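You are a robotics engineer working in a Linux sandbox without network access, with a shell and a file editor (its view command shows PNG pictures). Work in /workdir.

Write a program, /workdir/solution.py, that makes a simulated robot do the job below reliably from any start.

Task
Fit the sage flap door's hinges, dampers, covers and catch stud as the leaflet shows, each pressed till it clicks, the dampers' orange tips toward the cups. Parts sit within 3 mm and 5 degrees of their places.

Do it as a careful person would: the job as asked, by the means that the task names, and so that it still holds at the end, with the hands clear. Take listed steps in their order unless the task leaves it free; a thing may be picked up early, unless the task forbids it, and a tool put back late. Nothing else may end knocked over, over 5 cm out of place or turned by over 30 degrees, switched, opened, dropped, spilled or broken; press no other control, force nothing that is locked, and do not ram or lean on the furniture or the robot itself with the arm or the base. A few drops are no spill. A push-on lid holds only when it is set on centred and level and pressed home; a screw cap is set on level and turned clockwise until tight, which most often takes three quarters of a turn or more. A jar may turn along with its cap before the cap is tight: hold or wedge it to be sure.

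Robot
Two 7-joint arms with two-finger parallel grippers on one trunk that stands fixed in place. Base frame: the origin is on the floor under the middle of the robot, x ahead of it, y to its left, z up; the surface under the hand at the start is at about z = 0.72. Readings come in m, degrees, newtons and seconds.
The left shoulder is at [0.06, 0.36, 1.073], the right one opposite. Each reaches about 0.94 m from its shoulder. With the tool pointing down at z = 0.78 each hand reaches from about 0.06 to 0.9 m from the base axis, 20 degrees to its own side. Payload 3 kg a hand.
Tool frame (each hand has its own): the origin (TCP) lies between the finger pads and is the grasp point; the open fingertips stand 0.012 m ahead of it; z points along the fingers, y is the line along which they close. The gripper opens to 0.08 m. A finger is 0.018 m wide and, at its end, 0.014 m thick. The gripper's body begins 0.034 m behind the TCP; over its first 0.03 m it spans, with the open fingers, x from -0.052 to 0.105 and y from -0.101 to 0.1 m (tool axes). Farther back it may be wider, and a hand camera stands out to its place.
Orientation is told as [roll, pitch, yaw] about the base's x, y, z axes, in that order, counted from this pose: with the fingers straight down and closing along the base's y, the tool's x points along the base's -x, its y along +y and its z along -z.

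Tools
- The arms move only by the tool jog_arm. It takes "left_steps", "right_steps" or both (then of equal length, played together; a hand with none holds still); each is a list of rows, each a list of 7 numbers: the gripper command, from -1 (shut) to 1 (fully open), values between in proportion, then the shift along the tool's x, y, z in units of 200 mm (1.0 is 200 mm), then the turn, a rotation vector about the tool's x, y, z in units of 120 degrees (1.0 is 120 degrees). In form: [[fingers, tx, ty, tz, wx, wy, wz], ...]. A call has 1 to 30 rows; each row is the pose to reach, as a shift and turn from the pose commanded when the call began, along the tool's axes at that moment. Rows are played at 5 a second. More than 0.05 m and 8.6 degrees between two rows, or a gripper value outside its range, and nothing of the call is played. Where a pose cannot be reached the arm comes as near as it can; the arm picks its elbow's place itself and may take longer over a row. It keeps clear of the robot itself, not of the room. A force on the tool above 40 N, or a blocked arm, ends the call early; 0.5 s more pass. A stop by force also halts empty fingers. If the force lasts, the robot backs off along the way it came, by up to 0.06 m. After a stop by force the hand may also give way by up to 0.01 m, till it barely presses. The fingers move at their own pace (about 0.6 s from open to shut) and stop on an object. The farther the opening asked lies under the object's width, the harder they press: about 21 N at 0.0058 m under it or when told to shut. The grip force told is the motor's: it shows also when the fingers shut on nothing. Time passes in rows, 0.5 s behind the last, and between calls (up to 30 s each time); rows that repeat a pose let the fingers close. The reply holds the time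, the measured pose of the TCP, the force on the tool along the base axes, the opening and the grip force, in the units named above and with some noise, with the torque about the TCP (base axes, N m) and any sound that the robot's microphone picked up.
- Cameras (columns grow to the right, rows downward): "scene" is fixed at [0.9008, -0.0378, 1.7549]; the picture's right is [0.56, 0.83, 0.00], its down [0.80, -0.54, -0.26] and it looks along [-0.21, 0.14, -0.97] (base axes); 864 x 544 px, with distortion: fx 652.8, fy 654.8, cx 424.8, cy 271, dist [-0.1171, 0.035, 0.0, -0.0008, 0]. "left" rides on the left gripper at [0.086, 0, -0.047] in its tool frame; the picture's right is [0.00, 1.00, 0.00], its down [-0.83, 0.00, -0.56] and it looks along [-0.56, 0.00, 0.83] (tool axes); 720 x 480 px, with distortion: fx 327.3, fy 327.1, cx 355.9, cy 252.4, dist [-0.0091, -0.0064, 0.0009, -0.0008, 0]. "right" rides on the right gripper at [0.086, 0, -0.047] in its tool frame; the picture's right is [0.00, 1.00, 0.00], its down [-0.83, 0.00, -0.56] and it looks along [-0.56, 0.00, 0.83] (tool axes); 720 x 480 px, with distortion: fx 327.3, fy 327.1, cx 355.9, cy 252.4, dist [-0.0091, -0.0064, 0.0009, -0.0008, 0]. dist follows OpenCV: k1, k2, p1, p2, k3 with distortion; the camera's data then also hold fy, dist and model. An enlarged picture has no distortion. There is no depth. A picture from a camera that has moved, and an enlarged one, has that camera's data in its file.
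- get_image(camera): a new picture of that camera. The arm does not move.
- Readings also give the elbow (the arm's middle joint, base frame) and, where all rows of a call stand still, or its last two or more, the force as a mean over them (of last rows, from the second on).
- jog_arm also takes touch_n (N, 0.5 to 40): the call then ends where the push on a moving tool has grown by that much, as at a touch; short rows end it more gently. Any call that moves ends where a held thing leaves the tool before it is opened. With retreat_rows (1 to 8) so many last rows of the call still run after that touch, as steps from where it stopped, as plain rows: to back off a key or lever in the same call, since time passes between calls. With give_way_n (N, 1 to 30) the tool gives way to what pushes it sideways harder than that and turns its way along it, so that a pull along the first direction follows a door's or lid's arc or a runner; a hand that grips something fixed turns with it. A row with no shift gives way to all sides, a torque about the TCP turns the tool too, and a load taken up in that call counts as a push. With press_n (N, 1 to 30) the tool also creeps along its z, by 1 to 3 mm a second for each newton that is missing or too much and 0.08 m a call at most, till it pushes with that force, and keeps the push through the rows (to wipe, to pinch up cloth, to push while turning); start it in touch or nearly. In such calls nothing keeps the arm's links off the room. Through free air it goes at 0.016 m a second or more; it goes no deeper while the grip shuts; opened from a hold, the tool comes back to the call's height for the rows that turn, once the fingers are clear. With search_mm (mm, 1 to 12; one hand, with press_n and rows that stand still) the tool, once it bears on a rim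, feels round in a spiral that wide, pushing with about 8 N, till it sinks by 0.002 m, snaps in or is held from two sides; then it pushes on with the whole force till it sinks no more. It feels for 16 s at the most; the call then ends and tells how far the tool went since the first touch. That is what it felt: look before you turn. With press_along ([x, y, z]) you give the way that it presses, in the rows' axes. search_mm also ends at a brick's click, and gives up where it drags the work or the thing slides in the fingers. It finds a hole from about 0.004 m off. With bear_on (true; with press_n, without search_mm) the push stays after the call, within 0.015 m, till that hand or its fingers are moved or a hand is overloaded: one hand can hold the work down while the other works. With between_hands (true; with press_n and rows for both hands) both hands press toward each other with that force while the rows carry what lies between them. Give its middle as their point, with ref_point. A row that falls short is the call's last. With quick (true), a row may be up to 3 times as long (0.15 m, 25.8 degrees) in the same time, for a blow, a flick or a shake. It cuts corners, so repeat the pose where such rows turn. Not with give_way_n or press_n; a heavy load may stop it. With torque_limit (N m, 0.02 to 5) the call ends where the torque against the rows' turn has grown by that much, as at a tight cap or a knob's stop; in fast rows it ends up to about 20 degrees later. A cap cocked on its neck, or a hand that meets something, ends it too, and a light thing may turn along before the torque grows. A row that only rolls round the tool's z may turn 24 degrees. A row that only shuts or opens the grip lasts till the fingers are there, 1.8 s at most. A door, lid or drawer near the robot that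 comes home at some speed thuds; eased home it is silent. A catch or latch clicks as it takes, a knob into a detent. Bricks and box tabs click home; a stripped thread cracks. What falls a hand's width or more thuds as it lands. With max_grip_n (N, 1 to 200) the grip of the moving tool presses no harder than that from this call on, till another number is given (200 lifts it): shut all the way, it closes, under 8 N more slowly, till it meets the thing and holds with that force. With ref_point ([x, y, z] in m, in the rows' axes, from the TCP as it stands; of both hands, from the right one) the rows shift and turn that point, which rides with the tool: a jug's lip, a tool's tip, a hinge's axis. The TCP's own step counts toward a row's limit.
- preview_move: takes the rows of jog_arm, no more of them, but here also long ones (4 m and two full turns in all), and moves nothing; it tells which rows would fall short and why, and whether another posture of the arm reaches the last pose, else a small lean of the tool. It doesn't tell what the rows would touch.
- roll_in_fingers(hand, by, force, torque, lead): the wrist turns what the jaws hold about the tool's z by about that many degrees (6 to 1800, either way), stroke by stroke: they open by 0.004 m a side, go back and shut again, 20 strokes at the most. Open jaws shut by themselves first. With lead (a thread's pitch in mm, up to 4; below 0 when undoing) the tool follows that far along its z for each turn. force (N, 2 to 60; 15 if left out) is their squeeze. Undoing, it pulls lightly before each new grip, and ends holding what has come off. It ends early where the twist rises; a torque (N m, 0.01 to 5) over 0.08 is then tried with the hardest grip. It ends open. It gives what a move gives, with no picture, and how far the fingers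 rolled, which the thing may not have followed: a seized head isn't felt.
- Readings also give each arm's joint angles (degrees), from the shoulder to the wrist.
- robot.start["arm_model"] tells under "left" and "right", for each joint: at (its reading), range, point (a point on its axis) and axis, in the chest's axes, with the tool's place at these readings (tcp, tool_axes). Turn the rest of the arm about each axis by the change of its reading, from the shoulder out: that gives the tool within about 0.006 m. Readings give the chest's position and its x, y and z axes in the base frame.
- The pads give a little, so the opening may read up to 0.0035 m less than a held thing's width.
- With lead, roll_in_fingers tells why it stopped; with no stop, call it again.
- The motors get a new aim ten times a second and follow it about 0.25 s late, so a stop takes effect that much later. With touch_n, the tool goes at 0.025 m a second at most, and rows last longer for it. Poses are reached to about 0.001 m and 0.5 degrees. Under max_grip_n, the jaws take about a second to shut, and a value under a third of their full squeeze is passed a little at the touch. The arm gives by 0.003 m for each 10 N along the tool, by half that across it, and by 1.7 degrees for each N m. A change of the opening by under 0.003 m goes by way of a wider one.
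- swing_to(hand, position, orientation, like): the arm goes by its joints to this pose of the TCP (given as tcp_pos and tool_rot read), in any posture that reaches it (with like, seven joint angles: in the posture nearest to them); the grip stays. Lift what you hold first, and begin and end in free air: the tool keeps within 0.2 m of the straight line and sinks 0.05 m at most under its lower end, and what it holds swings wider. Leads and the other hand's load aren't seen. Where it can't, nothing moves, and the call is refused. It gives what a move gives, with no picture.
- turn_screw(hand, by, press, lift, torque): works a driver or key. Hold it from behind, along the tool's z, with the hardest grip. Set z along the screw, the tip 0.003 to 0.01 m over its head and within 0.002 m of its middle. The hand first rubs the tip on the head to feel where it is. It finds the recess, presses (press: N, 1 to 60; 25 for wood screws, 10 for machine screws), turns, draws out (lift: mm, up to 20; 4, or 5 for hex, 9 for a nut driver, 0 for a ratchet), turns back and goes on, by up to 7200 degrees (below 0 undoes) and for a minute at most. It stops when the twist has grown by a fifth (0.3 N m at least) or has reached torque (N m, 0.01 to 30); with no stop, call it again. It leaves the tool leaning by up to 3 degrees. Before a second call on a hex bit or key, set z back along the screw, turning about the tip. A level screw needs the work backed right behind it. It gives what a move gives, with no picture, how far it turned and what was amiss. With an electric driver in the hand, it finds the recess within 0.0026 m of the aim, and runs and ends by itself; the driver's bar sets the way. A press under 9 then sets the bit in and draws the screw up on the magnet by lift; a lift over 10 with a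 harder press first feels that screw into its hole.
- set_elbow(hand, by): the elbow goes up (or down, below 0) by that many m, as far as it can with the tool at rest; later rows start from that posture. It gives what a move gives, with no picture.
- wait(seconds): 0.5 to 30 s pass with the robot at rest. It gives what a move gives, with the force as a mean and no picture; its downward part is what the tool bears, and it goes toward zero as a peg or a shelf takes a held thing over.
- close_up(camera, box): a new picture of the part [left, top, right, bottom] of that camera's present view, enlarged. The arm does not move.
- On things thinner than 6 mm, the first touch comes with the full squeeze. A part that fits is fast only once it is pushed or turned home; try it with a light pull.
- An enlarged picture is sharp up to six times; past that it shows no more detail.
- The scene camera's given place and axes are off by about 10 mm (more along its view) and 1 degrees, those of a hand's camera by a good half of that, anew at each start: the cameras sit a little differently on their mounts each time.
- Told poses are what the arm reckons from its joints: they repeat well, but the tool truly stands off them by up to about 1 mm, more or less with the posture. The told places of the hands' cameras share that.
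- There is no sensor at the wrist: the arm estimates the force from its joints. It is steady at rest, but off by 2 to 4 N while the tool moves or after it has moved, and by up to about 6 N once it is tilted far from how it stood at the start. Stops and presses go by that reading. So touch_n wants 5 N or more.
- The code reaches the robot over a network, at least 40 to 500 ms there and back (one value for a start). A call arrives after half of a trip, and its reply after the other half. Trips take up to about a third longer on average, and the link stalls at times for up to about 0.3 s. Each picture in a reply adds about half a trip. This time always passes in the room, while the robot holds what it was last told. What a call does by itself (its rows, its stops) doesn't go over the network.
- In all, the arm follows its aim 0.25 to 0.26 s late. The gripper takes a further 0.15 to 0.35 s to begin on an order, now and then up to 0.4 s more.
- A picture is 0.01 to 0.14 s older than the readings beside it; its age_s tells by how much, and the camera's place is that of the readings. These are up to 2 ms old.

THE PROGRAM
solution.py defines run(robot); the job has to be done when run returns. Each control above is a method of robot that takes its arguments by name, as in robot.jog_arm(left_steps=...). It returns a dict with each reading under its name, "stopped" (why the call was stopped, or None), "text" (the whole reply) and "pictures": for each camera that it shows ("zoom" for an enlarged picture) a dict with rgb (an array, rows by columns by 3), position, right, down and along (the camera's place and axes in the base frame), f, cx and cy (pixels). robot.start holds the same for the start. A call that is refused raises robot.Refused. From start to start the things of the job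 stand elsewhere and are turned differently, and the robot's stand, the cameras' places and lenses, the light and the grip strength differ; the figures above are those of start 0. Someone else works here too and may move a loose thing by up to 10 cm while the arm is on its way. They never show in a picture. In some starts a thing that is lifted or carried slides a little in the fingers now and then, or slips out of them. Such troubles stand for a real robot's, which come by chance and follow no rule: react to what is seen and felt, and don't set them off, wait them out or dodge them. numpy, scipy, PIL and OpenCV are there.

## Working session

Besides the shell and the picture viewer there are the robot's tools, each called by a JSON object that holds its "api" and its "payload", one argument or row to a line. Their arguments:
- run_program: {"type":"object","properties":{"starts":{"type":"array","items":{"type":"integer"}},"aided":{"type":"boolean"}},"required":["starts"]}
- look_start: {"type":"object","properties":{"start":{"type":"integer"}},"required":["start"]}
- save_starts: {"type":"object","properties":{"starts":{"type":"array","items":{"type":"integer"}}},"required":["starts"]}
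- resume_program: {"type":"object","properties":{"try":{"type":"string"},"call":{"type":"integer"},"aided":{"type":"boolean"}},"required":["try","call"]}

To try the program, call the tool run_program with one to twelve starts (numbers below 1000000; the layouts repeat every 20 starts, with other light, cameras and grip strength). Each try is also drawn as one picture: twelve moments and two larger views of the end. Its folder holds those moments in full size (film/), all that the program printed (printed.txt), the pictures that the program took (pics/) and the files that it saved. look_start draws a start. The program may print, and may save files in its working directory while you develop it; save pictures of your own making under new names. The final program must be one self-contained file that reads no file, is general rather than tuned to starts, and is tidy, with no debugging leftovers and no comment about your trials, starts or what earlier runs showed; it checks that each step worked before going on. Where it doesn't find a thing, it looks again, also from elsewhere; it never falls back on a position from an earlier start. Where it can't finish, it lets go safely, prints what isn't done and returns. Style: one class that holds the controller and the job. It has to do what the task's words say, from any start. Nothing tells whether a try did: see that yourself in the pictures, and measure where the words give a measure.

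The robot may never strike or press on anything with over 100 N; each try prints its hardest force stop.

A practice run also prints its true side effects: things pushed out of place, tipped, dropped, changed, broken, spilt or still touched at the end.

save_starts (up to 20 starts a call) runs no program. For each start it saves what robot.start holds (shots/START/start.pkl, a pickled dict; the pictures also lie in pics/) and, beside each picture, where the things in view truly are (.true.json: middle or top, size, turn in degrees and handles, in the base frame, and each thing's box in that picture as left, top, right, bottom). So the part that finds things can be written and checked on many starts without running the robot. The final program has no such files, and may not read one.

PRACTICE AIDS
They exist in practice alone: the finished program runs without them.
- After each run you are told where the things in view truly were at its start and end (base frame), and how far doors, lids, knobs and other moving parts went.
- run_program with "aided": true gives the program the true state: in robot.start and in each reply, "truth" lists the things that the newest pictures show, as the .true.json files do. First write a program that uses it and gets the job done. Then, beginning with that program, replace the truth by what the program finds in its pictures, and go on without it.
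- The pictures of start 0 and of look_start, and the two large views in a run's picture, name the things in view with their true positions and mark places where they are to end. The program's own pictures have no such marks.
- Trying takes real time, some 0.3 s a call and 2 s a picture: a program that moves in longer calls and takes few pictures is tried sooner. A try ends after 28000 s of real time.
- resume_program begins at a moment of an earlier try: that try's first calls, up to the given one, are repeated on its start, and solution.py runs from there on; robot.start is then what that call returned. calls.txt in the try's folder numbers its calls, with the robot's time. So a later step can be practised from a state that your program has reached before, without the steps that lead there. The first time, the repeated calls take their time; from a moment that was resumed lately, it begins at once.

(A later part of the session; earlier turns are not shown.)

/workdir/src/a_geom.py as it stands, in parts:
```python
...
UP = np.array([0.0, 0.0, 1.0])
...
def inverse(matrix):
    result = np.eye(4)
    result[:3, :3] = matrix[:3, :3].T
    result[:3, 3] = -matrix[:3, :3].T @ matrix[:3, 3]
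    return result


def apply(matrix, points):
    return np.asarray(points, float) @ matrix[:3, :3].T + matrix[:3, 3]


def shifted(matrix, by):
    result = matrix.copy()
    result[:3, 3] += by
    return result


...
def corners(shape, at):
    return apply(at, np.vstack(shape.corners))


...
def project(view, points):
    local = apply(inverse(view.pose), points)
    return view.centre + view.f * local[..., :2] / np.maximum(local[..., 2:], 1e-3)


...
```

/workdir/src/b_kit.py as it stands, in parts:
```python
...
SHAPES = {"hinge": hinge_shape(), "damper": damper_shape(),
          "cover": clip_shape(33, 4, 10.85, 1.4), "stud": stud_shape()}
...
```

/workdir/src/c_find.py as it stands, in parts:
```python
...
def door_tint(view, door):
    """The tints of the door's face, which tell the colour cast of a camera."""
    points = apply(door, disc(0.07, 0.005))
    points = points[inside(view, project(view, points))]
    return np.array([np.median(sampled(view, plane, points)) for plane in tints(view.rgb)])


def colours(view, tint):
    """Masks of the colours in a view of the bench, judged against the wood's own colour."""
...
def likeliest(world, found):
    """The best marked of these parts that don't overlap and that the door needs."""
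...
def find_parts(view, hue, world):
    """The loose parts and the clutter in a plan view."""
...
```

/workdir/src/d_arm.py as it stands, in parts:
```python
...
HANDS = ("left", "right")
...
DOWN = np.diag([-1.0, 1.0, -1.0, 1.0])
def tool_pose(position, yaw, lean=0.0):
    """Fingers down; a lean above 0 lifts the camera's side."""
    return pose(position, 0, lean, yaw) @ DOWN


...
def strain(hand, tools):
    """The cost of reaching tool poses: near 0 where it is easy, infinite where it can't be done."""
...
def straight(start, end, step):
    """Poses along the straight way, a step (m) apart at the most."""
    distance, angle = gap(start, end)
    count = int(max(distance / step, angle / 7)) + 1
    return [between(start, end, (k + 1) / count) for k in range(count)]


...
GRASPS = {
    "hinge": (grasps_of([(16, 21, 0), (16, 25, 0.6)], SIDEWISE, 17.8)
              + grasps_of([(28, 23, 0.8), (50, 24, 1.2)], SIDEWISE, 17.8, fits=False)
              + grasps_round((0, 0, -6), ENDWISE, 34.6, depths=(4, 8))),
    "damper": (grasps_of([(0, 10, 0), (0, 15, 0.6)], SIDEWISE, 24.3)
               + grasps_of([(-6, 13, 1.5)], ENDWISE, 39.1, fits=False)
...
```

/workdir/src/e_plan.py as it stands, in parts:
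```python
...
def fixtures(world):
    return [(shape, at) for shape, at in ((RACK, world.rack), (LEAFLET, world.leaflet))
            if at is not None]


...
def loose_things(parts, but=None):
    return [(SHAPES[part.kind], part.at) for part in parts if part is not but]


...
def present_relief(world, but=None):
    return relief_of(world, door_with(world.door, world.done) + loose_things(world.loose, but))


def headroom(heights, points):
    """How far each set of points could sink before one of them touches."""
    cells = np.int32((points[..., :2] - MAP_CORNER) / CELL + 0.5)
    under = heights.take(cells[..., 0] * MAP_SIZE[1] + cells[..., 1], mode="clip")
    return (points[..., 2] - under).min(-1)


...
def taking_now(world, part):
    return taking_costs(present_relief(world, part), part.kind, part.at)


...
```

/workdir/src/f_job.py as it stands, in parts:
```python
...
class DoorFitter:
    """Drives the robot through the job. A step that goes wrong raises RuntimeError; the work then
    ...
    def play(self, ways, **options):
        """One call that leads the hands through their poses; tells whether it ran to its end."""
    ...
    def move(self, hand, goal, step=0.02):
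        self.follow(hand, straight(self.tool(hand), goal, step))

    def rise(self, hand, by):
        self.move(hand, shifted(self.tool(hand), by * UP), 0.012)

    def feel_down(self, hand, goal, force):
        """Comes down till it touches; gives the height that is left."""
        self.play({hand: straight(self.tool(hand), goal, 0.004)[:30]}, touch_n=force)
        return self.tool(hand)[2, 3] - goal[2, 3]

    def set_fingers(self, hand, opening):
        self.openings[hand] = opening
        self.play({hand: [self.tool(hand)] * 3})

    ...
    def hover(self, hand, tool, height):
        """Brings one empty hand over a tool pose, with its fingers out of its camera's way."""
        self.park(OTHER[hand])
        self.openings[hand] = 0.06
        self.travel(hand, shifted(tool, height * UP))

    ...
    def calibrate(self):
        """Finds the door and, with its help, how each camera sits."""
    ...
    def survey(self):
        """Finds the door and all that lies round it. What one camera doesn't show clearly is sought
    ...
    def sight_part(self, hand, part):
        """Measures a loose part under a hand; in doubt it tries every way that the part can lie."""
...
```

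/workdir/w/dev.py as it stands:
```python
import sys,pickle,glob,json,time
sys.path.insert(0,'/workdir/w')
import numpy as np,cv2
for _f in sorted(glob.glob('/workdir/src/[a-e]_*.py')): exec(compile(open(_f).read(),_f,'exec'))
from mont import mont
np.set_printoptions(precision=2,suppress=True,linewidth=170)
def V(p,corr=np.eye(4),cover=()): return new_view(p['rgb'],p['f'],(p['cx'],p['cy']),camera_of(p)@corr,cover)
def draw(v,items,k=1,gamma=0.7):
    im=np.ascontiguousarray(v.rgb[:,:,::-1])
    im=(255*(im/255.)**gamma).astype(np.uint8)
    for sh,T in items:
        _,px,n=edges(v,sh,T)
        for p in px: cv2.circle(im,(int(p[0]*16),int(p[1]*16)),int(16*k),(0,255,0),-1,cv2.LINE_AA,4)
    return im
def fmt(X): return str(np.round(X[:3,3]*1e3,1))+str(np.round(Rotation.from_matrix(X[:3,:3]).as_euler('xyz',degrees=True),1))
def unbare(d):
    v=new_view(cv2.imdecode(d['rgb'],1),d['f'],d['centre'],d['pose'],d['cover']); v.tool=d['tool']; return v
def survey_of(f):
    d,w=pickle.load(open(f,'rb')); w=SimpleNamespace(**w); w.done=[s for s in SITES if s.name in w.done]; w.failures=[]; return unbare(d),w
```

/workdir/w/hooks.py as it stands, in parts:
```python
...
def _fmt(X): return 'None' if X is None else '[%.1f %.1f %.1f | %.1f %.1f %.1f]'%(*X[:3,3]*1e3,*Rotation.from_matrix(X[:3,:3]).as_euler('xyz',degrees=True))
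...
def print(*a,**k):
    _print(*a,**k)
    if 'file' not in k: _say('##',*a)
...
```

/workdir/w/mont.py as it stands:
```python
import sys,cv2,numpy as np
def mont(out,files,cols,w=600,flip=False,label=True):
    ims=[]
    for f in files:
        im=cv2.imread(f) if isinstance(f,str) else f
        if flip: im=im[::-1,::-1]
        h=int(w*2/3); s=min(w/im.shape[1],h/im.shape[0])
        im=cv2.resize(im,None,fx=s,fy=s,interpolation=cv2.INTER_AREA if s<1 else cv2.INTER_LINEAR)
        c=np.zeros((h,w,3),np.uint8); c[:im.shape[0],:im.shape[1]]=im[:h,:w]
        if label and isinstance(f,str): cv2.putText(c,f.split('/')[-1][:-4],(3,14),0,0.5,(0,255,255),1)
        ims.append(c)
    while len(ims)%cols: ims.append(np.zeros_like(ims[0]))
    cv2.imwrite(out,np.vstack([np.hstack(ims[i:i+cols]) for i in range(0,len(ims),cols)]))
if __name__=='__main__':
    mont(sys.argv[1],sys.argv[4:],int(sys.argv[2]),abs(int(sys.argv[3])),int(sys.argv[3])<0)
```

View /workdir/w/a.png

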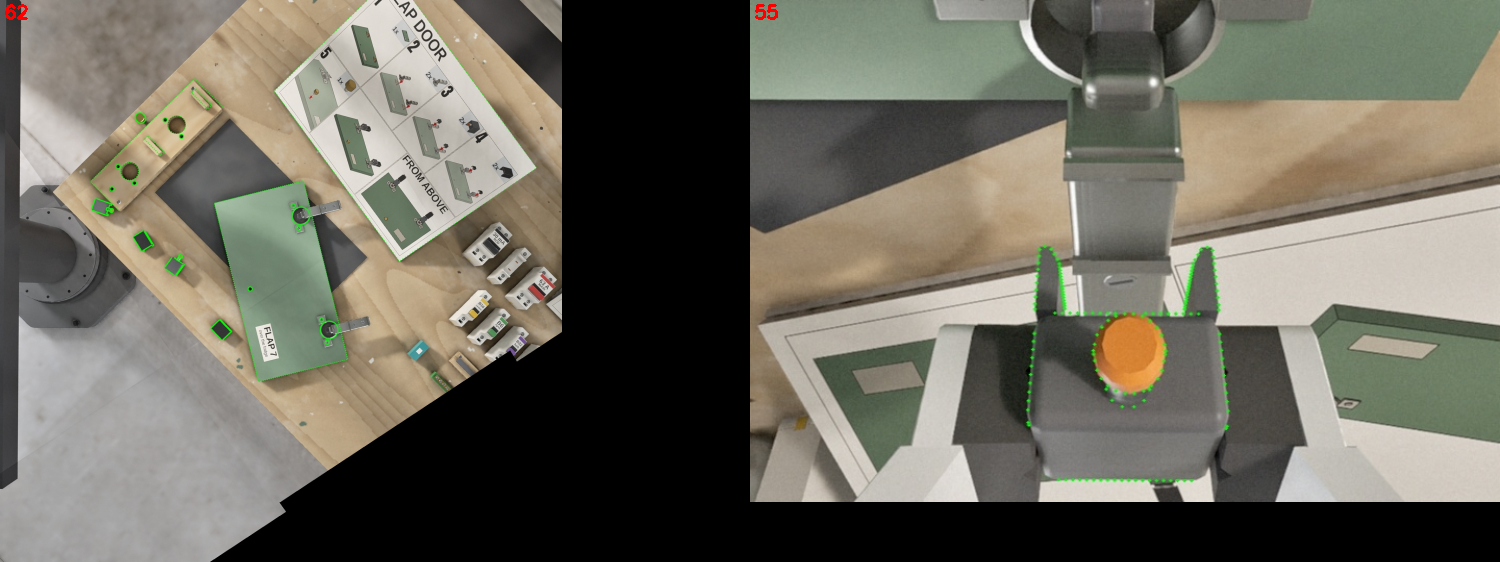

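```bash
cd /workdir && cat > w/t10.py <<'E'
from dev import *
v,w=survey_of('/workdir/runs/016_start65/o062_survey.pkl')
hue=colours(v,door_tint(v,w.door))
parts,cl=find_parts(v,hue,w); w.loose=likeliest(w,parts); w.clutter=cl
print('rack',fmt(w.rack)); print([ (np.round(c.mean(0),3)) for c in cl])
p=[p for p in w.loose if p.kind=='damper' and p.at[0,3]<0.4][0]
print(fmt(inverse(w.rack)@p.at))
t=taking_now(w,p); print(t.min(1))
rel=present_relief(w,p)
for g,c in zip(GRASPS['damper'],t.T):
    tool=p.at@g.tool
    if tool[2,2]<-0.7:
        print(fmt(g.tool@DOWN),g.opening,g.fits,[float(strain(h,tool).round(2)) for h in HANDS],'%.1f %.1f'%tuple(headroom(h,apply(p.at,g.points))*1e3 for h in (rel.wide,rel.narrow)),c)
im=draw(v,loose_things(w.loose)+fixtures(w))
c=project(v,p.at[:3,3][None])[0].astype(int)
cv2.imwrite('/workdir/w/a.png',cv2.resize(im[c[1]-100:c[1]+100,c[0]-100:c[0]+100],None,fx=4,fy=4,interpolation=cv2.INTER_CUBIC))
E
cd w && export OMP_NUM_THREADS=1 OPENBLAS_NUM_THREADS=1 && python3 t10.py
```

```text
rack [461.4 183.9 738.2][ -0.   -0.  -45.3]
[array([ 1.2 , -0.11], dtype=float32), array([ 1.08, -0.14], dtype=float32), array([ 1.12, -0.18], dtype=float32), array([ 1.11, -0.02], dtype=float32), array([ 1.16, -0.06], dtype=float32), array([ 0.98, -0.22], dtype=float32), array([ 1.02, -0.28], dtype=float32), array([ 1.13, -0.23], dtype=float32), array([1.15, 0.02], dtype=float32)]
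[   9.2 -164.2   -8.6][ -1.1  -0.5 116.1]
[inf inf]
[ 0.  0. 10.][ 0.  0. 90.] 0.0363 True [0.17, 0.25] -10.6 -10.6 [inf inf]
[ 0.  0. 10.][ 0.  0. 90.] 0.0303 True [0.17, 0.25] -10.6 -10.6 [inf inf]
[ 0.   0.  11.4][-0. 10. 90.] 0.0363 True [0.16, 0.25] -10.5 -10.5 [inf inf]
[ 0.   0.  11.4][-0. 10. 90.] 0.0303 True [0.16, 0.25] -10.6 -10.5 [inf inf]
[ 0.   0.  11.4][  0. -10.  90.] 0.0363 True [0.19, 0.26] -10.3 -10.3 [inf inf]
[ 0.   0.  11.4][  0. -10.  90.] 0.0303 True [0.19, 0.26] -10.3 -10.3 [inf inf]
[ 0.   0.  12.9][ 0. 20. 90.] 0.0363 True [0.16, 0.25] -10.1 -10.0 [inf inf]
[ 0.   0.  12.9][ 0. 20. 90.] 0.0303 True [0.16, 0.25] -10.1 -10.0 [inf inf]
[ 0.   0.  12.9][  0. -20.  90.] 0.0363 True [0.2, 0.27] -9.9 -9.9 [inf inf]
[ 0.   0.  12.9][  0. -20.  90.] 0.0303 True [0.2, 0.27] -9.9 -9.9 [inf inf]
[ 0.  0. 10.][  0.   0. -90.] 0.0363 True [0.17, 0.25] -10.6 -10.6 [inf inf]
[ 0.  0. 10.][  0.   0. -90.] 0.0303 True [0.17, 0.25] -10.6 -10.6 [inf inf]
[ 0.   0.  11.4][  0.  10. -90.] 0.0363 True [0.19, 0.26] -10.3 -10.3 [inf inf]
[ 0.   0.  11.4][  0.  10. -90.] 0.0303 True [0.19, 0.26] -10.3 -10.3 [inf inf]
[ 0.   0.  11.4][ -0. -10. -90.] 0.0363 True [0.16, 0.25] -10.5 -10.5 [inf inf]
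[ 0.   0.  11.4][ -0. -10. -90.] 0.0303 True [0.16, 0.25] -10.6 -10.5 [inf inf]
[ 0.   0.  12.9][  0.  20. -90.] 0.0363 True [0.2, 0.27] -9.9 -9.9 [inf inf]
[ 0.   0.  12.9][  0.  20. -90.] 0.0303 True [0.2, 0.27] -9.9 -9.9 [inf inf]
[ 0.   0.  12.9][  0. -20. -90.] 0.0363 True [0.16, 0.36] -10.1 -10.0 [inf inf]
[ 0.   0.  12.9][  0. -20. -90.] 0.0303 True [0.16, 0.36] -10.1 -10.0 [inf inf]
[ 0.  0. 15.][ 0.  0. 90.] 0.0363 True [0.17, 0.25] -5.6 -5.6 [inf inf]
[ 0.  0. 15.][ 0.  0. 90.] 0.0303 True [0.17, 0.25] -5.6 -5.6 [inf inf]
[ 0.   0.  16.4][-0. 10. 90.] 0.0363 True [0.16, 0.25] -5.5 -5.5 [inf inf]
[ 0.   0.  16.4][-0. 10. 90.] 0.0303 True [0.16, 0.25] -5.5 -5.5 [inf inf]
[ 0.   0.  16.4][  0. -10.  90.] 0.0363 True [0.19, 0.26] -5.3 -5.3 [inf inf]
[ 0.   0.  16.4][  0. -10.  90.] 0.0303 True [0.19, 0.26] -5.3 -5.3 [inf inf]
[ 0.   0.  17.9][ 0. 20. 90.] 0.0363 True [0.16, 0.25] -5.1 -5.0 [inf inf]
[ 0.   0.  17.9][ 0. 20. 90.] 0.0303 True [0.16, 0.25] -5.1 -5.0 [inf inf]
[ 0.   0.  17.9][  0. -20.  90.] 0.0363 True [0.2, 0.27] -4.9 -4.9 [inf inf]
[ 0.   0.  17.9][  0. -20.  90.] 0.0303 True [0.2, 0.27] -4.9 -4.9 [inf inf]
[ 0.  0. 15.][  0.   0. -90.] 0.0363 True [0.17, 0.25] -5.6 -5.6 [inf inf]
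[ 0.  0. 15.][  0.   0. -90.] 0.0303 True [0.17, 0.25] -5.6 -5.6 [inf inf]
[ 0.   0.  16.4][  0.  10. -90.] 0.0363 True [0.19, 0.26] -5.3 -5.3 [inf inf]
[ 0.   0.  16.4][  0.  10. -90.] 0.0303 True [0.19, 0.26] -5.3 -5.3 [inf inf]
[ 0.   0.  16.4][ -0. -10. -90.] 0.0363 True [0.16, 0.25] -5.5 -5.5 [inf inf]
[ 0.   0.  16.4][ -0. -10. -90.] 0.0303 True [0.16, 0.25] -5.5 -5.5 [inf inf]
[ 0.   0.  17.9][  0.  20. -90.] 0.0363 True [0.2, 0.27] -4.9 -4.9 [inf inf]
[ 0.   0.  17.9][  0.  20. -90.] 0.0303 True [0.2, 0.27] -4.9 -4.9 [inf inf]
[ 0.   0.  17.9][  0. -20. -90.] 0.0363 True [0.16, 0.35] -5.1 -5.0 [inf inf]
[ 0.   0.  17.9][  0. -20. -90.] 0.0303 True [0.16, 0.35] -5.1 -5.0 [inf inf]
[ 0. -6. 13.][0. 0. 0.] 0.0511 False [inf, 0.22] -7.0 -7.0 [inf inf]
[ 0. -6. 13.][0. 0. 0.] 0.0451 False [inf, 0.22] -7.0 -7.0 [inf inf]
[ 0.  -6.  14.4][ 0. 10.  0.] 0.0511 False [inf, 0.24] -6.9 -6.9 [inf inf]
[ 0.  -6.  14.4][ 0. 10.  0.] 0.0451 False [inf, 0.24] -7.0 -7.0 [inf inf]
[ 0.  -6.  14.4][  0. -10.   0.] 0.0511 False [inf, 0.21] -5.9 -4.8 [inf inf]
[ 0.  -6.  14.4][  0. -10.   0.] 0.0451 False [inf, 0.21] -5.9 -4.8 [inf inf]
[ 0.  -6.  15.9][ 0. 20.  0.] 0.0511 False [0.53, 0.25] -6.5 -6.4 [inf inf]
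[ 0.  -6.  15.9][ 0. 20.  0.] 0.0451 False [0.53, 0.25] -6.5 -6.4 [inf inf]
[ 0.  -6.  15.9][  0. -20.   0.] 0.0511 False [inf, 0.2] -5.4 -3.3 [inf inf]
[ 0.  -6.  15.9][  0. -20.   0.] 0.0451 False [inf, 0.2] -5.4 -3.3 [inf inf]
[ 0. -6. 13.][  0.   0. 180.] 0.0511 False [0.18, 0.73] -7.0 -7.0 [inf inf]
[ 0. -6. 13.][  0.   0. 180.] 0.0451 False [0.18, 0.73] -7.0 -7.0 [inf inf]
[ 0.  -6.  14.4][  0.  10. 180.] 0.0511 False [0.18, inf] -5.9 -4.8 [inf inf]
[ 0.  -6.  14.4][  0.  10. 180.] 0.0451 False [0.18, inf] -5.9 -4.8 [inf inf]
[ 0.  -6.  14.4][  0. -10. 180.] 0.0511 False [0.17, 0.71] -6.9 -6.9 [inf inf]
[ 0.  -6.  14.4][  0. -10. 180.] 0.0451 False [0.17, 0.71] -7.0 -7.0 [inf inf]
[ 0.  -6.  15.9][  0.  20. 180.] 0.0511 False [0.19, inf] -5.4 -3.3 [inf inf]
[ 0.  -6.  15.9][  0.  20. 180.] 0.0451 False [0.19, inf] -5.4 -3.3 [inf inf]
[ 0.  -6.  15.9][  0. -20. 180.] 0.0511 False [0.17, 0.71] -6.5 -6.4 [inf inf]
[ 0.  -6.  15.9][  0. -20. 180.] 0.0451 False [0.17, 0.71] -6.5 -6.4 [inf inf]
```

View /workdir/w/a.png

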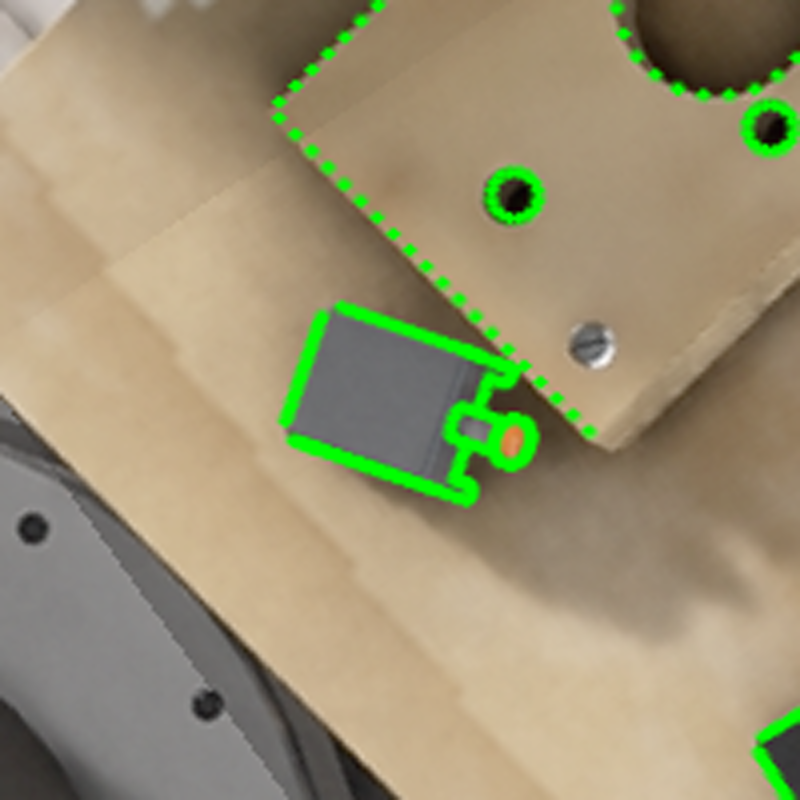

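```bash
cd /workdir && cat w/x1.py | head -40; cat build.sh; grep -n "corr" runs/016_start65/log.txt; awk '$0 ~ /17[0-9]\.[0-9]|15[5-9]\.[0-9]/' runs/016_start65/calls.txt | head -20; head -3 runs/016_start65/calls.txt; cat src/c_find.py
```

```text
def run(robot):
    f=DoorFitter.__new__(DoorFitter); f.robot=robot; f.readings=robot.start; f.openings={'left':0,'right':0.06}; f.sounds=collections.Counter(); f.load=None
    h='left'; T=f.tool(h); _print(_fmt(T),f.readings[h+'_joint angles'],f.readings[h+'_elbow'])
    def rep(tag,goal):
        r=f.readings; _print(tag,np.round((f.tool(h)-goal)[:3,3]*1e3,1),'%.1f'%gap(f.tool(h),goal)[1],r[h+'_joint angles'],r[h+'_elbow'],r['time_s'])
    def wait(goal):
        f.readings=robot.wait(seconds=1); rep('   wait',goal)
    wait(T)
    for dz in (0.013,0,0,0.013,0.013,0):
        g=shifted(T,dz*UP); DoorFitter.play(f,{h:straight(f.tool(h),g,0.02)}); rep('move',g); wait(g)
    r=robot.close_up(camera=h,box=[0,0,300,200]); _print(list(r)); _print(r['text'][:300])
#!/bin/bash
cd /workdir; if [ "$1" = final ]; then cat src/[a-f]_*.py > solution.py; else cat src/[a-f]_*.py w/hooks.py $2 > solution.py; fi; python3 -m py_compile solution.py
16:  69.2   corr scene[-2.2 -3.6 -14.5 | 0.4 0.3 1.5] left[-0.7 -8.7 1.5 | -0.9 -0.4 0.2] right[-0.2 -2.0 -12.4 | -0.2 0.1 0.2] door [775.0 -61.4 740.9 | -0.0 0.0 -52.9]
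61 155.5 s jog_arm
62 157.5 s jog_arm
66 170.7 s jog_arm
67 173.7 s jog_arm
68 176.5 s jog_arm
69 176.8 s close_up
70 177.2 s close_up
71 177.6 s close_up
72 178.0 s close_up
73 178.4 s close_up
74 178.9 s close_up
75 179.3 s close_up
76 179.7 s close_up
498 1155.2 s jog_arm
499 1157.0 s jog_arm
500 1158.6 s jog_arm
501 1159.8 s jog_arm
506 1170.9 s jog_arm
507 1172.9 s jog_arm
508 1174.8 s jog_arm
1 2.7 s jog_arm
2 5.5 s jog_arm
3 8.3 s jog_arm


# ---------------------------------------------------------------- finding things

def tints(rgb, blur=1.0):
    """Logarithms of red over green, of blue over green, and of green."""
    red, green, blue = cv2.split(np.log(cv2.GaussianBlur(rgb.astype(np.float32), (0, 0), blur) + 4))
    return red - green, blue - green, green


def millimetre(view):
    """Pixels to the millimetre on the bench."""
    return MM * scale(view, ground(view, view.size / 2, BENCH_Z))


def smoothed(mask, size, *steps):
    """The mask after these morphological steps with a round brush that many pixels wide."""
    brush = cv2.getStructuringElement(cv2.MORPH_ELLIPSE, (2 * int(size / 2) + 1,) * 2)
    mask = mask.astype(np.uint8)
    for step in steps:
        mask = cv2.morphologyEx(mask, step, brush)
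    return mask > 0


def patches(view, mask, height):
    """The outlines of the mask's patches on a level plane, the largest first."""
    found = cv2.findContours(mask.astype(np.uint8), cv2.RETR_EXTERNAL, cv2.CHAIN_APPROX_SIMPLE)[0]
    return [np.float32(ground(view, contour[:, 0], height)[:, :2])
            for contour in sorted(found, key=cv2.contourArea, reverse=True)]


def rectangle(rim):
    """Middle, length, width and the long side's direction of the least rectangle round a rim."""
    middle, (length, width), yaw = cv2.minAreaRect(rim / MM)
    if length < width:
        length, width, yaw = width, length, yaw + 90
    return np.array(middle) * MM, length * MM, width * MM, yaw


def hull_mask(view, rim, height):
    mask = np.zeros(view.rgb.shape[:2], np.uint8)
    pixels = project(view, np.c_[rim, np.full(len(rim), height)])
    return cv2.fillConvexPoly(mask, cv2.convexHull(np.int32(pixels)), 1) > 0


def sampled(view, mask, points):
    pixels = np.clip(project(view, points), 0, view.size - 1).astype(int)
    return mask[pixels[..., 1], pixels[..., 0]]


def door_tint(view, door):
    """The tints of the door's face, which tell the colour cast of a camera."""
    points = apply(door, disc(0.07, 0.005))
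    points = points[inside(view, project(view, points))]
    return np.array([np.median(sampled(view, plane, points)) for plane in tints(view.rgb)])


def colours(view, tint):
    """Masks of the colours in a view of the bench, judged against the wood's own colour."""
    shown, planes = view.rgb[..., 0] > 0, tints(view.rgb)
    wood = tint + [0.40, -0.08, -0.07]
    woody = shown & (np.abs(planes[0] - wood[0]) < 0.08) & (np.abs(planes[1] - wood[1]) < 0.1)
    red, blue, light = (plane - np.float32(np.median(plane[woody]) if woody.any() else guess)
                        for plane, guess in zip(planes, wood))
    green = (red + blue < -0.17) & (red < -0.15)
    grey, brass = shown & ~green & (blue - red > 0.28), shown & ~green & (blue < -0.27)
    return SimpleNamespace(
        green=green, grey=grey, brass=brass, orange=red > 0.17,
        wood=shown & ~green & ~brass & (blue - red < 0.15), white=grey & (light > 0.05),
        pale=shown & (blue > 0.08) & (light > -0.7), slate=grey & (light > -1.4) & (light < 0.2),
        black=grey & (light < -0.7), mm=millimetre(view))


def find_door(view, done):
    """The pose of the door with these sites done, from its green face and its holes, or None."""
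    red, blue, _ = tints(view.rgb)
    green = (red + blue < -0.27) & (red < 0.06) & (blue - red > -0.42)
    face = smoothed(green, 8 * millimetre(view), cv2.MORPH_OPEN, cv2.MORPH_CLOSE)
    for rim in patches(view, face, DOOR_Z)[:3]:
        middle, length, width, yaw = rectangle(rim)
        if 0.32 < length < 0.41 and 0.15 < width < 0.23:
            starts = [pose([*middle, DOOR_Z], yaw=yaw + turn) for turn in (0, 180)]
            mark, at = best_fit(crop(view, corners(DOOR, starts[0]), 0.07),
                                merged(door_with(np.eye(4), done)), starts,
                                firmness((20, 20, 30), (1, 1, 3)), (12, 8, 5, 3.5, 2.5, 1.8))
            if mark > 0.35:
                return at
    return None


def laid_flat(view, door):
    """The level pose, at the door's known height, that shows at the same place in the view."""
    return pose(ground(view, project(view, door[:3, 3]), DOOR_Z), yaw=yaw_of(door))


def find_door_near(view, door):
    """Mark and pose of the bare door in a wide view from a hand, given roughly where it lies."""
    plan = plan_view([view], door[:3, 3], 0.27, MM)
    ranked = scan(plan, DOOR, [turned(door, turn) for turn in (-2, 0, 2)], disc(0.06, 0.004), 0.004)
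    return best_fit(view, DOOR, leading(ranked, 4, 0.004), firmness((10, 10, 10), (1, 1, 2)),
                    (12, 8, 5, 3, 2, 1.4))


def find_bench(view, hue, door):
    """The convex rim of the wooden top that the door lies on."""
    top = smoothed(hue.wood | silhouette(view, [(DOOR, door)], 0.03), 4 * hue.mm, cv2.MORPH_CLOSE)
    top = smoothed(top, 20 * hue.mm, cv2.MORPH_OPEN)
    _, labels = cv2.connectedComponents(top.astype(np.uint8))
    column, row = project(view, door[:3, 3]).astype(int)
    rim = patches(view, labels == labels[row, column], BENCH_Z)[0]
    return cv2.approxPolyDP(cv2.convexHull(rim), 0.004, True)[:, 0]


def sides(rim):
    """Middle, length and direction of each side of a polygon."""
    return [((a + b) / 2, np.linalg.norm(b - a), np.degrees(np.arctan2(*(b - a)[::-1])))
            for a, b in zip(rim, np.roll(rim, -1, 0))]


def find_leaflet(view, hue):
    """The pose of the leaflet's stand, or None."""
    paper = smoothed(hue.white, 4 * hue.mm, cv2.MORPH_OPEN)
    starts = [pose([*middle, BENCH_Z], yaw=yaw)
              for rim in patches(view, smoothed(paper, 12 * hue.mm, cv2.MORPH_CLOSE), BENCH_Z)[:5]
              for middle, length, yaw in sides(cv2.approxPolyDP(cv2.convexHull(rim), 0.02, True)[:, 0])
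              if abs(length - 0.42) < 0.05]
    mark, at = best_fit(view, LEAFLET, starts, firmness((15, 15, 2), (0.5, 0.5, 3)), (16, 10, 6, 4))
    return at if mark > 0.4 else None


def find_rack(view, hue, door, bench):
    """The pose of the hinges' rack, which stands square to the bench near the door, or None."""
    ranked, shifts = [], disc(0.42, 0.004)
    for yaw in {round(yaw + turn) % 360 for _, length, yaw in sides(bench) if length > 0.3
                for turn in range(0, 360, 90)}:
        at = pose([*door[:2, 3], RACK_Z], yaw=yaw)
        wooden = sampled(view, hue.wood, corners(RACK, at)[4:8] + shifts[:, None]).sum(1) >= 3
        ranked += scan(view, RACK, [at], shifts[wooden], 0.004) if wooden.any() else []
    mark, at = best_fit(view, RACK, leading(ranked, 4, 0.004), firmness((5, 5, 1), (0.2, 0.2, 1.5)),
                        (6, 4, 2.5))
    return at if mark > 0.28 else None


def find_fixtures(view, hue, world):
    """Adds to the world what it still lacks of the bench, the leaflet and the rack."""
    if world.bench is None:
        world.bench = find_bench(view, hue, world.door)
    if world.leaflet is None:
        world.leaflet = find_leaflet(view, hue)
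    if world.rack is None:
        world.rack = find_rack(view, hue, world.door, world.bench)


def boards_of(world):
    return [(DOOR, world.door)] + ([] if world.rack is None else [(RACK, world.rack)])


def board_under(boards, points):
    """The height of what lies under each point: one of these (shape, pose) boards or the bench."""
    heights = np.full(len(points), (BENCH_Z + MAT_Z) / 2)
    for shape, at in boards:
        within = np.abs(apply(inverse(at), points)[:, :2]) < shape.corners[0].max(0)[:2]
        heights[within.all(1)] = at[2, 3]
    return heights


def unspun(kind, at):
    """The same pose, but for a stud that stands on end without its meaningless turn."""
    return turned(at, -np.degrees(np.arctan2(at[1, 0], at[0, 0]))) if kind == "stud" and abs(at[2, 2]) > 0.8 else at


def ways_to_lie(world, part):
    """Poses of all the ways in which a part might lie at its place."""
    shape = SHAPES[part.kind]
    middle = middle_of(part.kind, part.at)
    heights = set(board_under(boards_of(world), corners(shape, part.at)))
    return [pose([*middle[:2], height], yaw=yaw) @ resting(shape, *rest, 0)
            for height in heights for rest in RESTS[part.kind]
            for yaw in range(0, 1 if part.kind == "stud" and rest[0] != 90 else 360, 10)]


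def likeness(view, hue, kind, at):
    """How much the view looks like a part at that pose, from 0 to 1: by the edges, by the colours
    of the pieces, and by whether it stands out from what is round it."""
    shape, paints = SHAPES[kind], PAINT[kind]
    part = crop(view, corners(shape, at), 0.008)
    left, top = np.rint(view.centre - part.centre).astype(int)
    window = np.s_[top:top + part.size[1], left:left + part.size[0]]
    pieces = np.full(part.rgb.shape[:2], -1, np.int16)
    middles = apply(at, [piece.mean(0) for piece in shape.corners])
    for piece in np.argsort(-np.linalg.norm(middles - view.pose[:3, 3], axis=1)):
        cv2.fillConvexPoly(pieces, piece_hull(part, shape.corners[piece], at), int(piece))
    pieces[silhouette(part, view.cover)] = -1
    ring = silhouette(part, [(shape, at)], 0.006) & ~silhouette(part, [(shape, at)], 0.003)
    if not ring.any() or (pieces < 0).all():
        return 0.0
    alone = min(1, 1.5 - 6 * getattr(hue, paints[0])[window][ring].mean())
    mark = agreement(part, shape, at, 0.7 * MM) * max(alone, closedness(part, shape, at))
    for paint in set(paints) - {None}:
        mask = np.isin(pieces, [piece for piece, own in enumerate(paints) if own == paint])
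        if mask.sum() > 12 * hue.mm ** 2:
            share = getattr(hue, paint)[window][mask].mean()
            if paint == "brass":
                share *= max(0, 1 - 4 * (hue.grey & hue.pale)[window][mask].mean())
            mark *= min(1, share / (0.6 if paint == paints[0] else 0.25))
    return mark


def find_kind(view, hue, free, world, kind, rests):
    """All that looks like this kind of part in the free pixels."""
    shape, step = SHAPES[kind], (3 if kind == "hinge" else 2) * MM
    colour = np.float32(getattr(hue, PAINT[kind][0]) & free)
    dense = cv2.blur(colour, (round(13 * hue.mm),) * 2) > (0.25 if kind == "stud" else 0.55)
    stride = max(1, round(step / MM * hue.mm))
    pixels = stride * np.argwhere(dense[::stride, ::stride])[:, ::-1]
    starts = [world.door @ site.seat @ pose(3 * MM * UP) for site in open_sites(world, kind)]
    if kind == "hinge" and world.rack is not None:
        starts += [world.rack @ pose(cup * MM) for cup in RACK_CUPS]
    boards = boards_of(world)
    heights = board_under(boards[:1 if kind == "hinge" else 2], ground(view, pixels, DOOR_Z + 0.01))
    for rest in rests:
        lying = resting(shape, *rest, 0)
        places = ground(view, pixels, heights[:, None] + apply(lying, shape.corners[0].mean(0))[2])
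        places[:, 2] = heights
        cells, cell_of = np.unique(places // [0.09, 0.09, 0.005], axis=0, return_inverse=True)
        yaws = range(0, 1 if kind == "stud" and rest[0] != 90 else 360, 8 if kind == "hinge" else 12)
        ranked = []
        for here in (places[cell_of == cell] for cell in range(len(cells))):
            ranked += scan(crop(view, here, np.ptp(corners(shape, lying)) + 0.01), shape,
                           [pose(here.mean(0), yaw=yaw) @ lying for yaw in yaws],
                           here - here.mean(0), step)
        starts += leading(ranked, 20 if rest == RESTS[kind][0] else 8, step)
    fits = [fit(crop(view, corners(shape, start), 0.012), shape, start,
                firmness((3, 3, 1.5), (3, 3, 6)), (3, 2, 1.4, 1)) for start in starts]
    found = []
    for at in fits:
        doubts = (tilt_of(at) > 30) + sum(kind == other and near(at, where, 0.008, 181)
                                          for other, where in world.refuted)
        if at[2, 3] > board_under(boards, at[None, :3, 3])[0] - 0.003:
            found.append(SimpleNamespace(kind=kind, at=unspun(kind, at), set_aside=False,
                                         mark=likeness(view, hue, kind, at) * 0.7 ** doubts))
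    return found


def find_clutter(view, hue, free):
    """The rims of the light or green things, other than specks, in the free pixels."""
    things = smoothed((hue.white | hue.green) & free, 3 * hue.mm, cv2.MORPH_OPEN)
    rims = patches(view, smoothed(things, 8 * hue.mm, cv2.MORPH_CLOSE), BENCH_Z)
    return [cv2.convexHull(rim)[:, 0] for rim in rims if rectangle(rim)[1] > 0.03]


def middle_of(kind, at):
    points = corners(SHAPES[kind], np.eye(4))
    return apply(at, (points.min(0) + points.max(0)) / 2)


def overlap(part, other):
    """Whether two parts take up much the same place on the bench."""
    bodies = [cv2.convexHull(np.float32(apply(one.at, SHAPES[one.kind].corners[0])[:, :2] / MM))
              for one in (part, other)]
    return cv2.intersectConvexConvex(*bodies)[0] > 0.15 * min(map(cv2.contourArea, bodies))


def likeliest(world, found):
    """The best marked of these parts that don't overlap and that the door needs."""
    parts = []
    for part in sorted(found, key=lambda entry: -entry.mark):
        needed = sum(other.kind == part.kind for other in parts) < len(open_sites(world, part.kind))
        if needed and part.mark > 0.22 and not any(overlap(part, other) for other in parts):
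            parts.append(part)
    return parts


def find_parts(view, hue, world):
    """The loose parts and the clutter in a plan view."""
    leaflet = [thing for thing in fixtures(world) if thing[0] is LEAFLET]
    known = silhouette(view, leaflet + door_with(world.door, world.done)[1:], 0.003)
    free = hull_mask(view, world.bench, BENCH_Z) & ~known & (view.rgb[..., 0] > 0)

    def search(*kinds):
        found, parts = [], []
        for usual in (True, False):
            for kind in kinds:
                if sum(part.kind == kind for part in parts) < len(open_sites(world, kind)):
                    rests = RESTS[kind][:USUAL[kind]] if usual else RESTS[kind][USUAL[kind]:]
                    found += find_kind(view, hue, free, world, kind, rests)
            parts = likeliest(world, found)
        return parts

    hinges = search("hinge")
    free &= ~silhouette(view, loose_things(hinges), 0.003)
    clutter = find_clutter(view, hue, free & ~silhouette(view, [(DOOR, world.door)], 0.004))
    for rim in clutter:
        free &= ~hull_mask(view, rim, BENCH_Z)
    return hinges + search("damper", "cover", "stud"), clutter
```

```bash
cd /workdir && cat > w/x2.py <<'E'
def run(robot):
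    f=DoorFitter(robot); f.troubles=(RuntimeError,robot.Refused); f.calibrate(); f.survey(); w=f.world
    for kind,force in (('damper',5),('cover',5),('damper',9),('cover',9)):
        p=min([p for p in w.loose if p.kind==kind],key=lambda p:p.at[0,3])
        top=corners(SHAPES[kind],p.at)[:,2].max()
        f.hover('left',tool_pose([*p.at[:2,3],top+0.012],-45),0.05); f.sight_part('left',p); a=p.at
        top=corners(SHAPES[kind],p.at)[:,2].max(); t=tool_pose([*p.at[:2,3],top+0.012],-45)
        f.openings['left']=0; f.move('left',shifted(t,0.015*UP)); f.set_fingers('left',0)
        left=f.feel_down('left',shifted(t,-0.004*UP),force)
        d=np.array([0.7,-0.7,0])*0.015+(np.array([-0.7,-0.7,0])*0.012 if force==5 and kind=='damper' else 0)
        f.play({'left':straight(f.tool('left'),shifted(f.tool('left'),d),0.004)},press_n=force)
        F=f.readings['left_contact_force']
        f.rise('left',0.02); p.at=shifted(p.at,d); f.hover('left',shifted(t,d),0.05)
        try: f.sight_part('left',p)
        except RuntimeError as e: print(e); f.survey(); continue
        print(kind,force,'left %.1f'%(left*1e3),F,'asked',d*1e3,_fmt(a),_fmt(p.at))
E
./build.sh dev w/x2.py; grep -h "too far" -B8 runs/016_start{46,60,76}/log.txt | grep "held\|too far\|line_up" | cut -c1-150; grep -h "fell short" -B6 runs/016_start65/log.txt | cut -c1-250
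```

```text
 305.7    held [0.3 0.2 6.3 | -170.7 -0.1 -90.1]
 305.7 ## Setback: the cover has shifted too far in the fingers.
 383.5    held [0.3 0.0 10.2 | -180.0 -0.3 -89.7]
 383.5 ## Setback: the damper has shifted too far in the fingers.
 435.2    held [0.8 -0.0 9.7 | -179.0 -0.3 90.2]
 435.2 ## Setback: the damper has shifted too far in the fingers.
 398.3    held [0.3 0.2 4.8 | 178.5 -0.1 -89.9]
 398.3 ## Setback: the cover has shifted too far in the fingers.
 499.5    held [3.5 0.2 6.3 | 159.9 0.2 -89.9]
 499.5 ## Setback: the cover has shifted too far in the fingers.
1561.6      play right 5 {'touch_n': 6} left [-0.   0.7  1.8] 0.3deg z 764.2 F [-0.8, 0.3, 4.7] w 0.0168
1561.6 let_go
1565.1 set_aside cover[711.7 -51.7 751.5 | -0.0 0.2 104.2]
1565.1 approach cover[711.7 -51.7 751.5 | -0.0 0.2 104.2] 
1587.3      play left 11 {} left [14.1 50.7  4.8] 8.6deg z 954.8 F [-2.9, -0.6, -0.6] w 0.0597 J [163.9, -81.2, -89.7, 80.0, -100.1, 89.1, -93.2]
1588.5      play left 3 {} left [13.6 50.9  4.6] 8.7deg z 954.6 F [-2.9, -0.4, -0.5] w 0.0597 J [163.9, -81.2, -89.7, 80.1, -100.1, 89.1, -93.0]
1588.5 ## Setback: a move fell short.
--
1824.4      play right 5 {'touch_n': 6} left [-0.1  0.6  2.1] 0.3deg z 763.8 F [1.3, 0.5, 1.5] w 0.0165 stopped in row 5 (right hand): the force on the tool changed
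1824.4 let_go
1827.7 set_aside cover[694.0 -40.5 751.4 | -0.0 2.0 -76.0]
1827.7 approach cover[694.0 -40.5 751.4 | -0.0 2.0 -76.0] 
1849.9      play left 11 {} left [13.5 47.8  4.6] 8.4deg z 954.6 F [-1.6, 2.0, -0.3] w 0.0597 J [163.8, -78.9, -90.8, 78.0, -89.1, 91.5, -96.2]
1851.1      play left 3 {} left [13.1 47.6  4.3] 8.0deg z 954.3 F [-1.9, 2.0, -1.4] w 0.0597 J [163.7, -80.3, -89.4, 78.2, -90.7, 92.4, -96.5]
1851.1 ## Setback: a move fell short.
```

{"api": "run_program", "payload": {
  "starts": [5]
}}

```text
start 5: the program ran to its end; ended at 160 s after 88 calls; force stops 3, the hardest at 40 N; side effects: none; picture: runs/017_start5/film.png
truly, at the start (base frame, m): sage flap door middle [0.775, -0.061, 0.731], turned -53.0 degrees; press-in hinge middle [0.545, -0.078, 0.733], turned 48.0 degrees; soft-close damper middle [0.355, 0.059, 0.731], turned 71.0 degrees; arm cover middle [0.431, -0.006, 0.727], turned -149.0 degrees; press-in hinge middle [0.607, 0.162, 0.735], turned 5.0 degrees; soft-close damper middle [0.507, 0.003, 0.731], turned 150.0 degrees; arm cover middle [0.587, -0.181, 0.727], turned 44.0 degrees; catch stud middle [0.426, 0.237, 0.73], turned 158.0 degrees
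truly, at the end (base frame, m): sage flap door middle [0.775, -0.061, 0.731], turned -53.0 degrees; press-in hinge middle [0.545, -0.078, 0.733], turned 48.0 degrees; arm cover middle [0.447, -0.021, 0.727], turned -148.0 degrees; press-in hinge middle [0.607, 0.162, 0.735], turned 5.0 degrees; soft-close damper middle [0.507, 0.003, 0.731], turned 150.0 degrees; arm cover middle [0.587, -0.181, 0.727], turned 44.0 degrees; catch stud middle [0.426, 0.237, 0.73], turned 158.0 degrees
damper 5 left 4.0 [-1.1, 2.3, 5.4] asked [  2.1 -18.9   0. ] [349.9 61.3 728.6 | 0.7 -0.1 70.7] [351.9 45.5 728.3 | 0.2 -0.0 71.0]
cover 5 left 3.9 [-4.3, 1.4, 6.5] asked [ 10.5 -10.5   0. ] [431.7 -5.2 730.7 | 0.6 1.7 31.1] [440.2 -14.5 730.3 | 0.8 0.9 31.0]
damper 9 left 4.7 [-0.8, 1.0, 0.8] asked [ 10.5 -10.5   0. ] [351.9 45.5 728.4 | 0.1 -0.1 71.0] [357.7 41.7 728.1 | 0.2 -0.1 70.9]
cover 9 left 5.1 [-0.6, 0.6, 0.2] asked [ 10.5 -10.5   0. ] [440.6 -14.6 729.5 | 1.9 0.4 31.3] [448.4 -21.2 728.8 | 1.6 -1.6 32.5]
```

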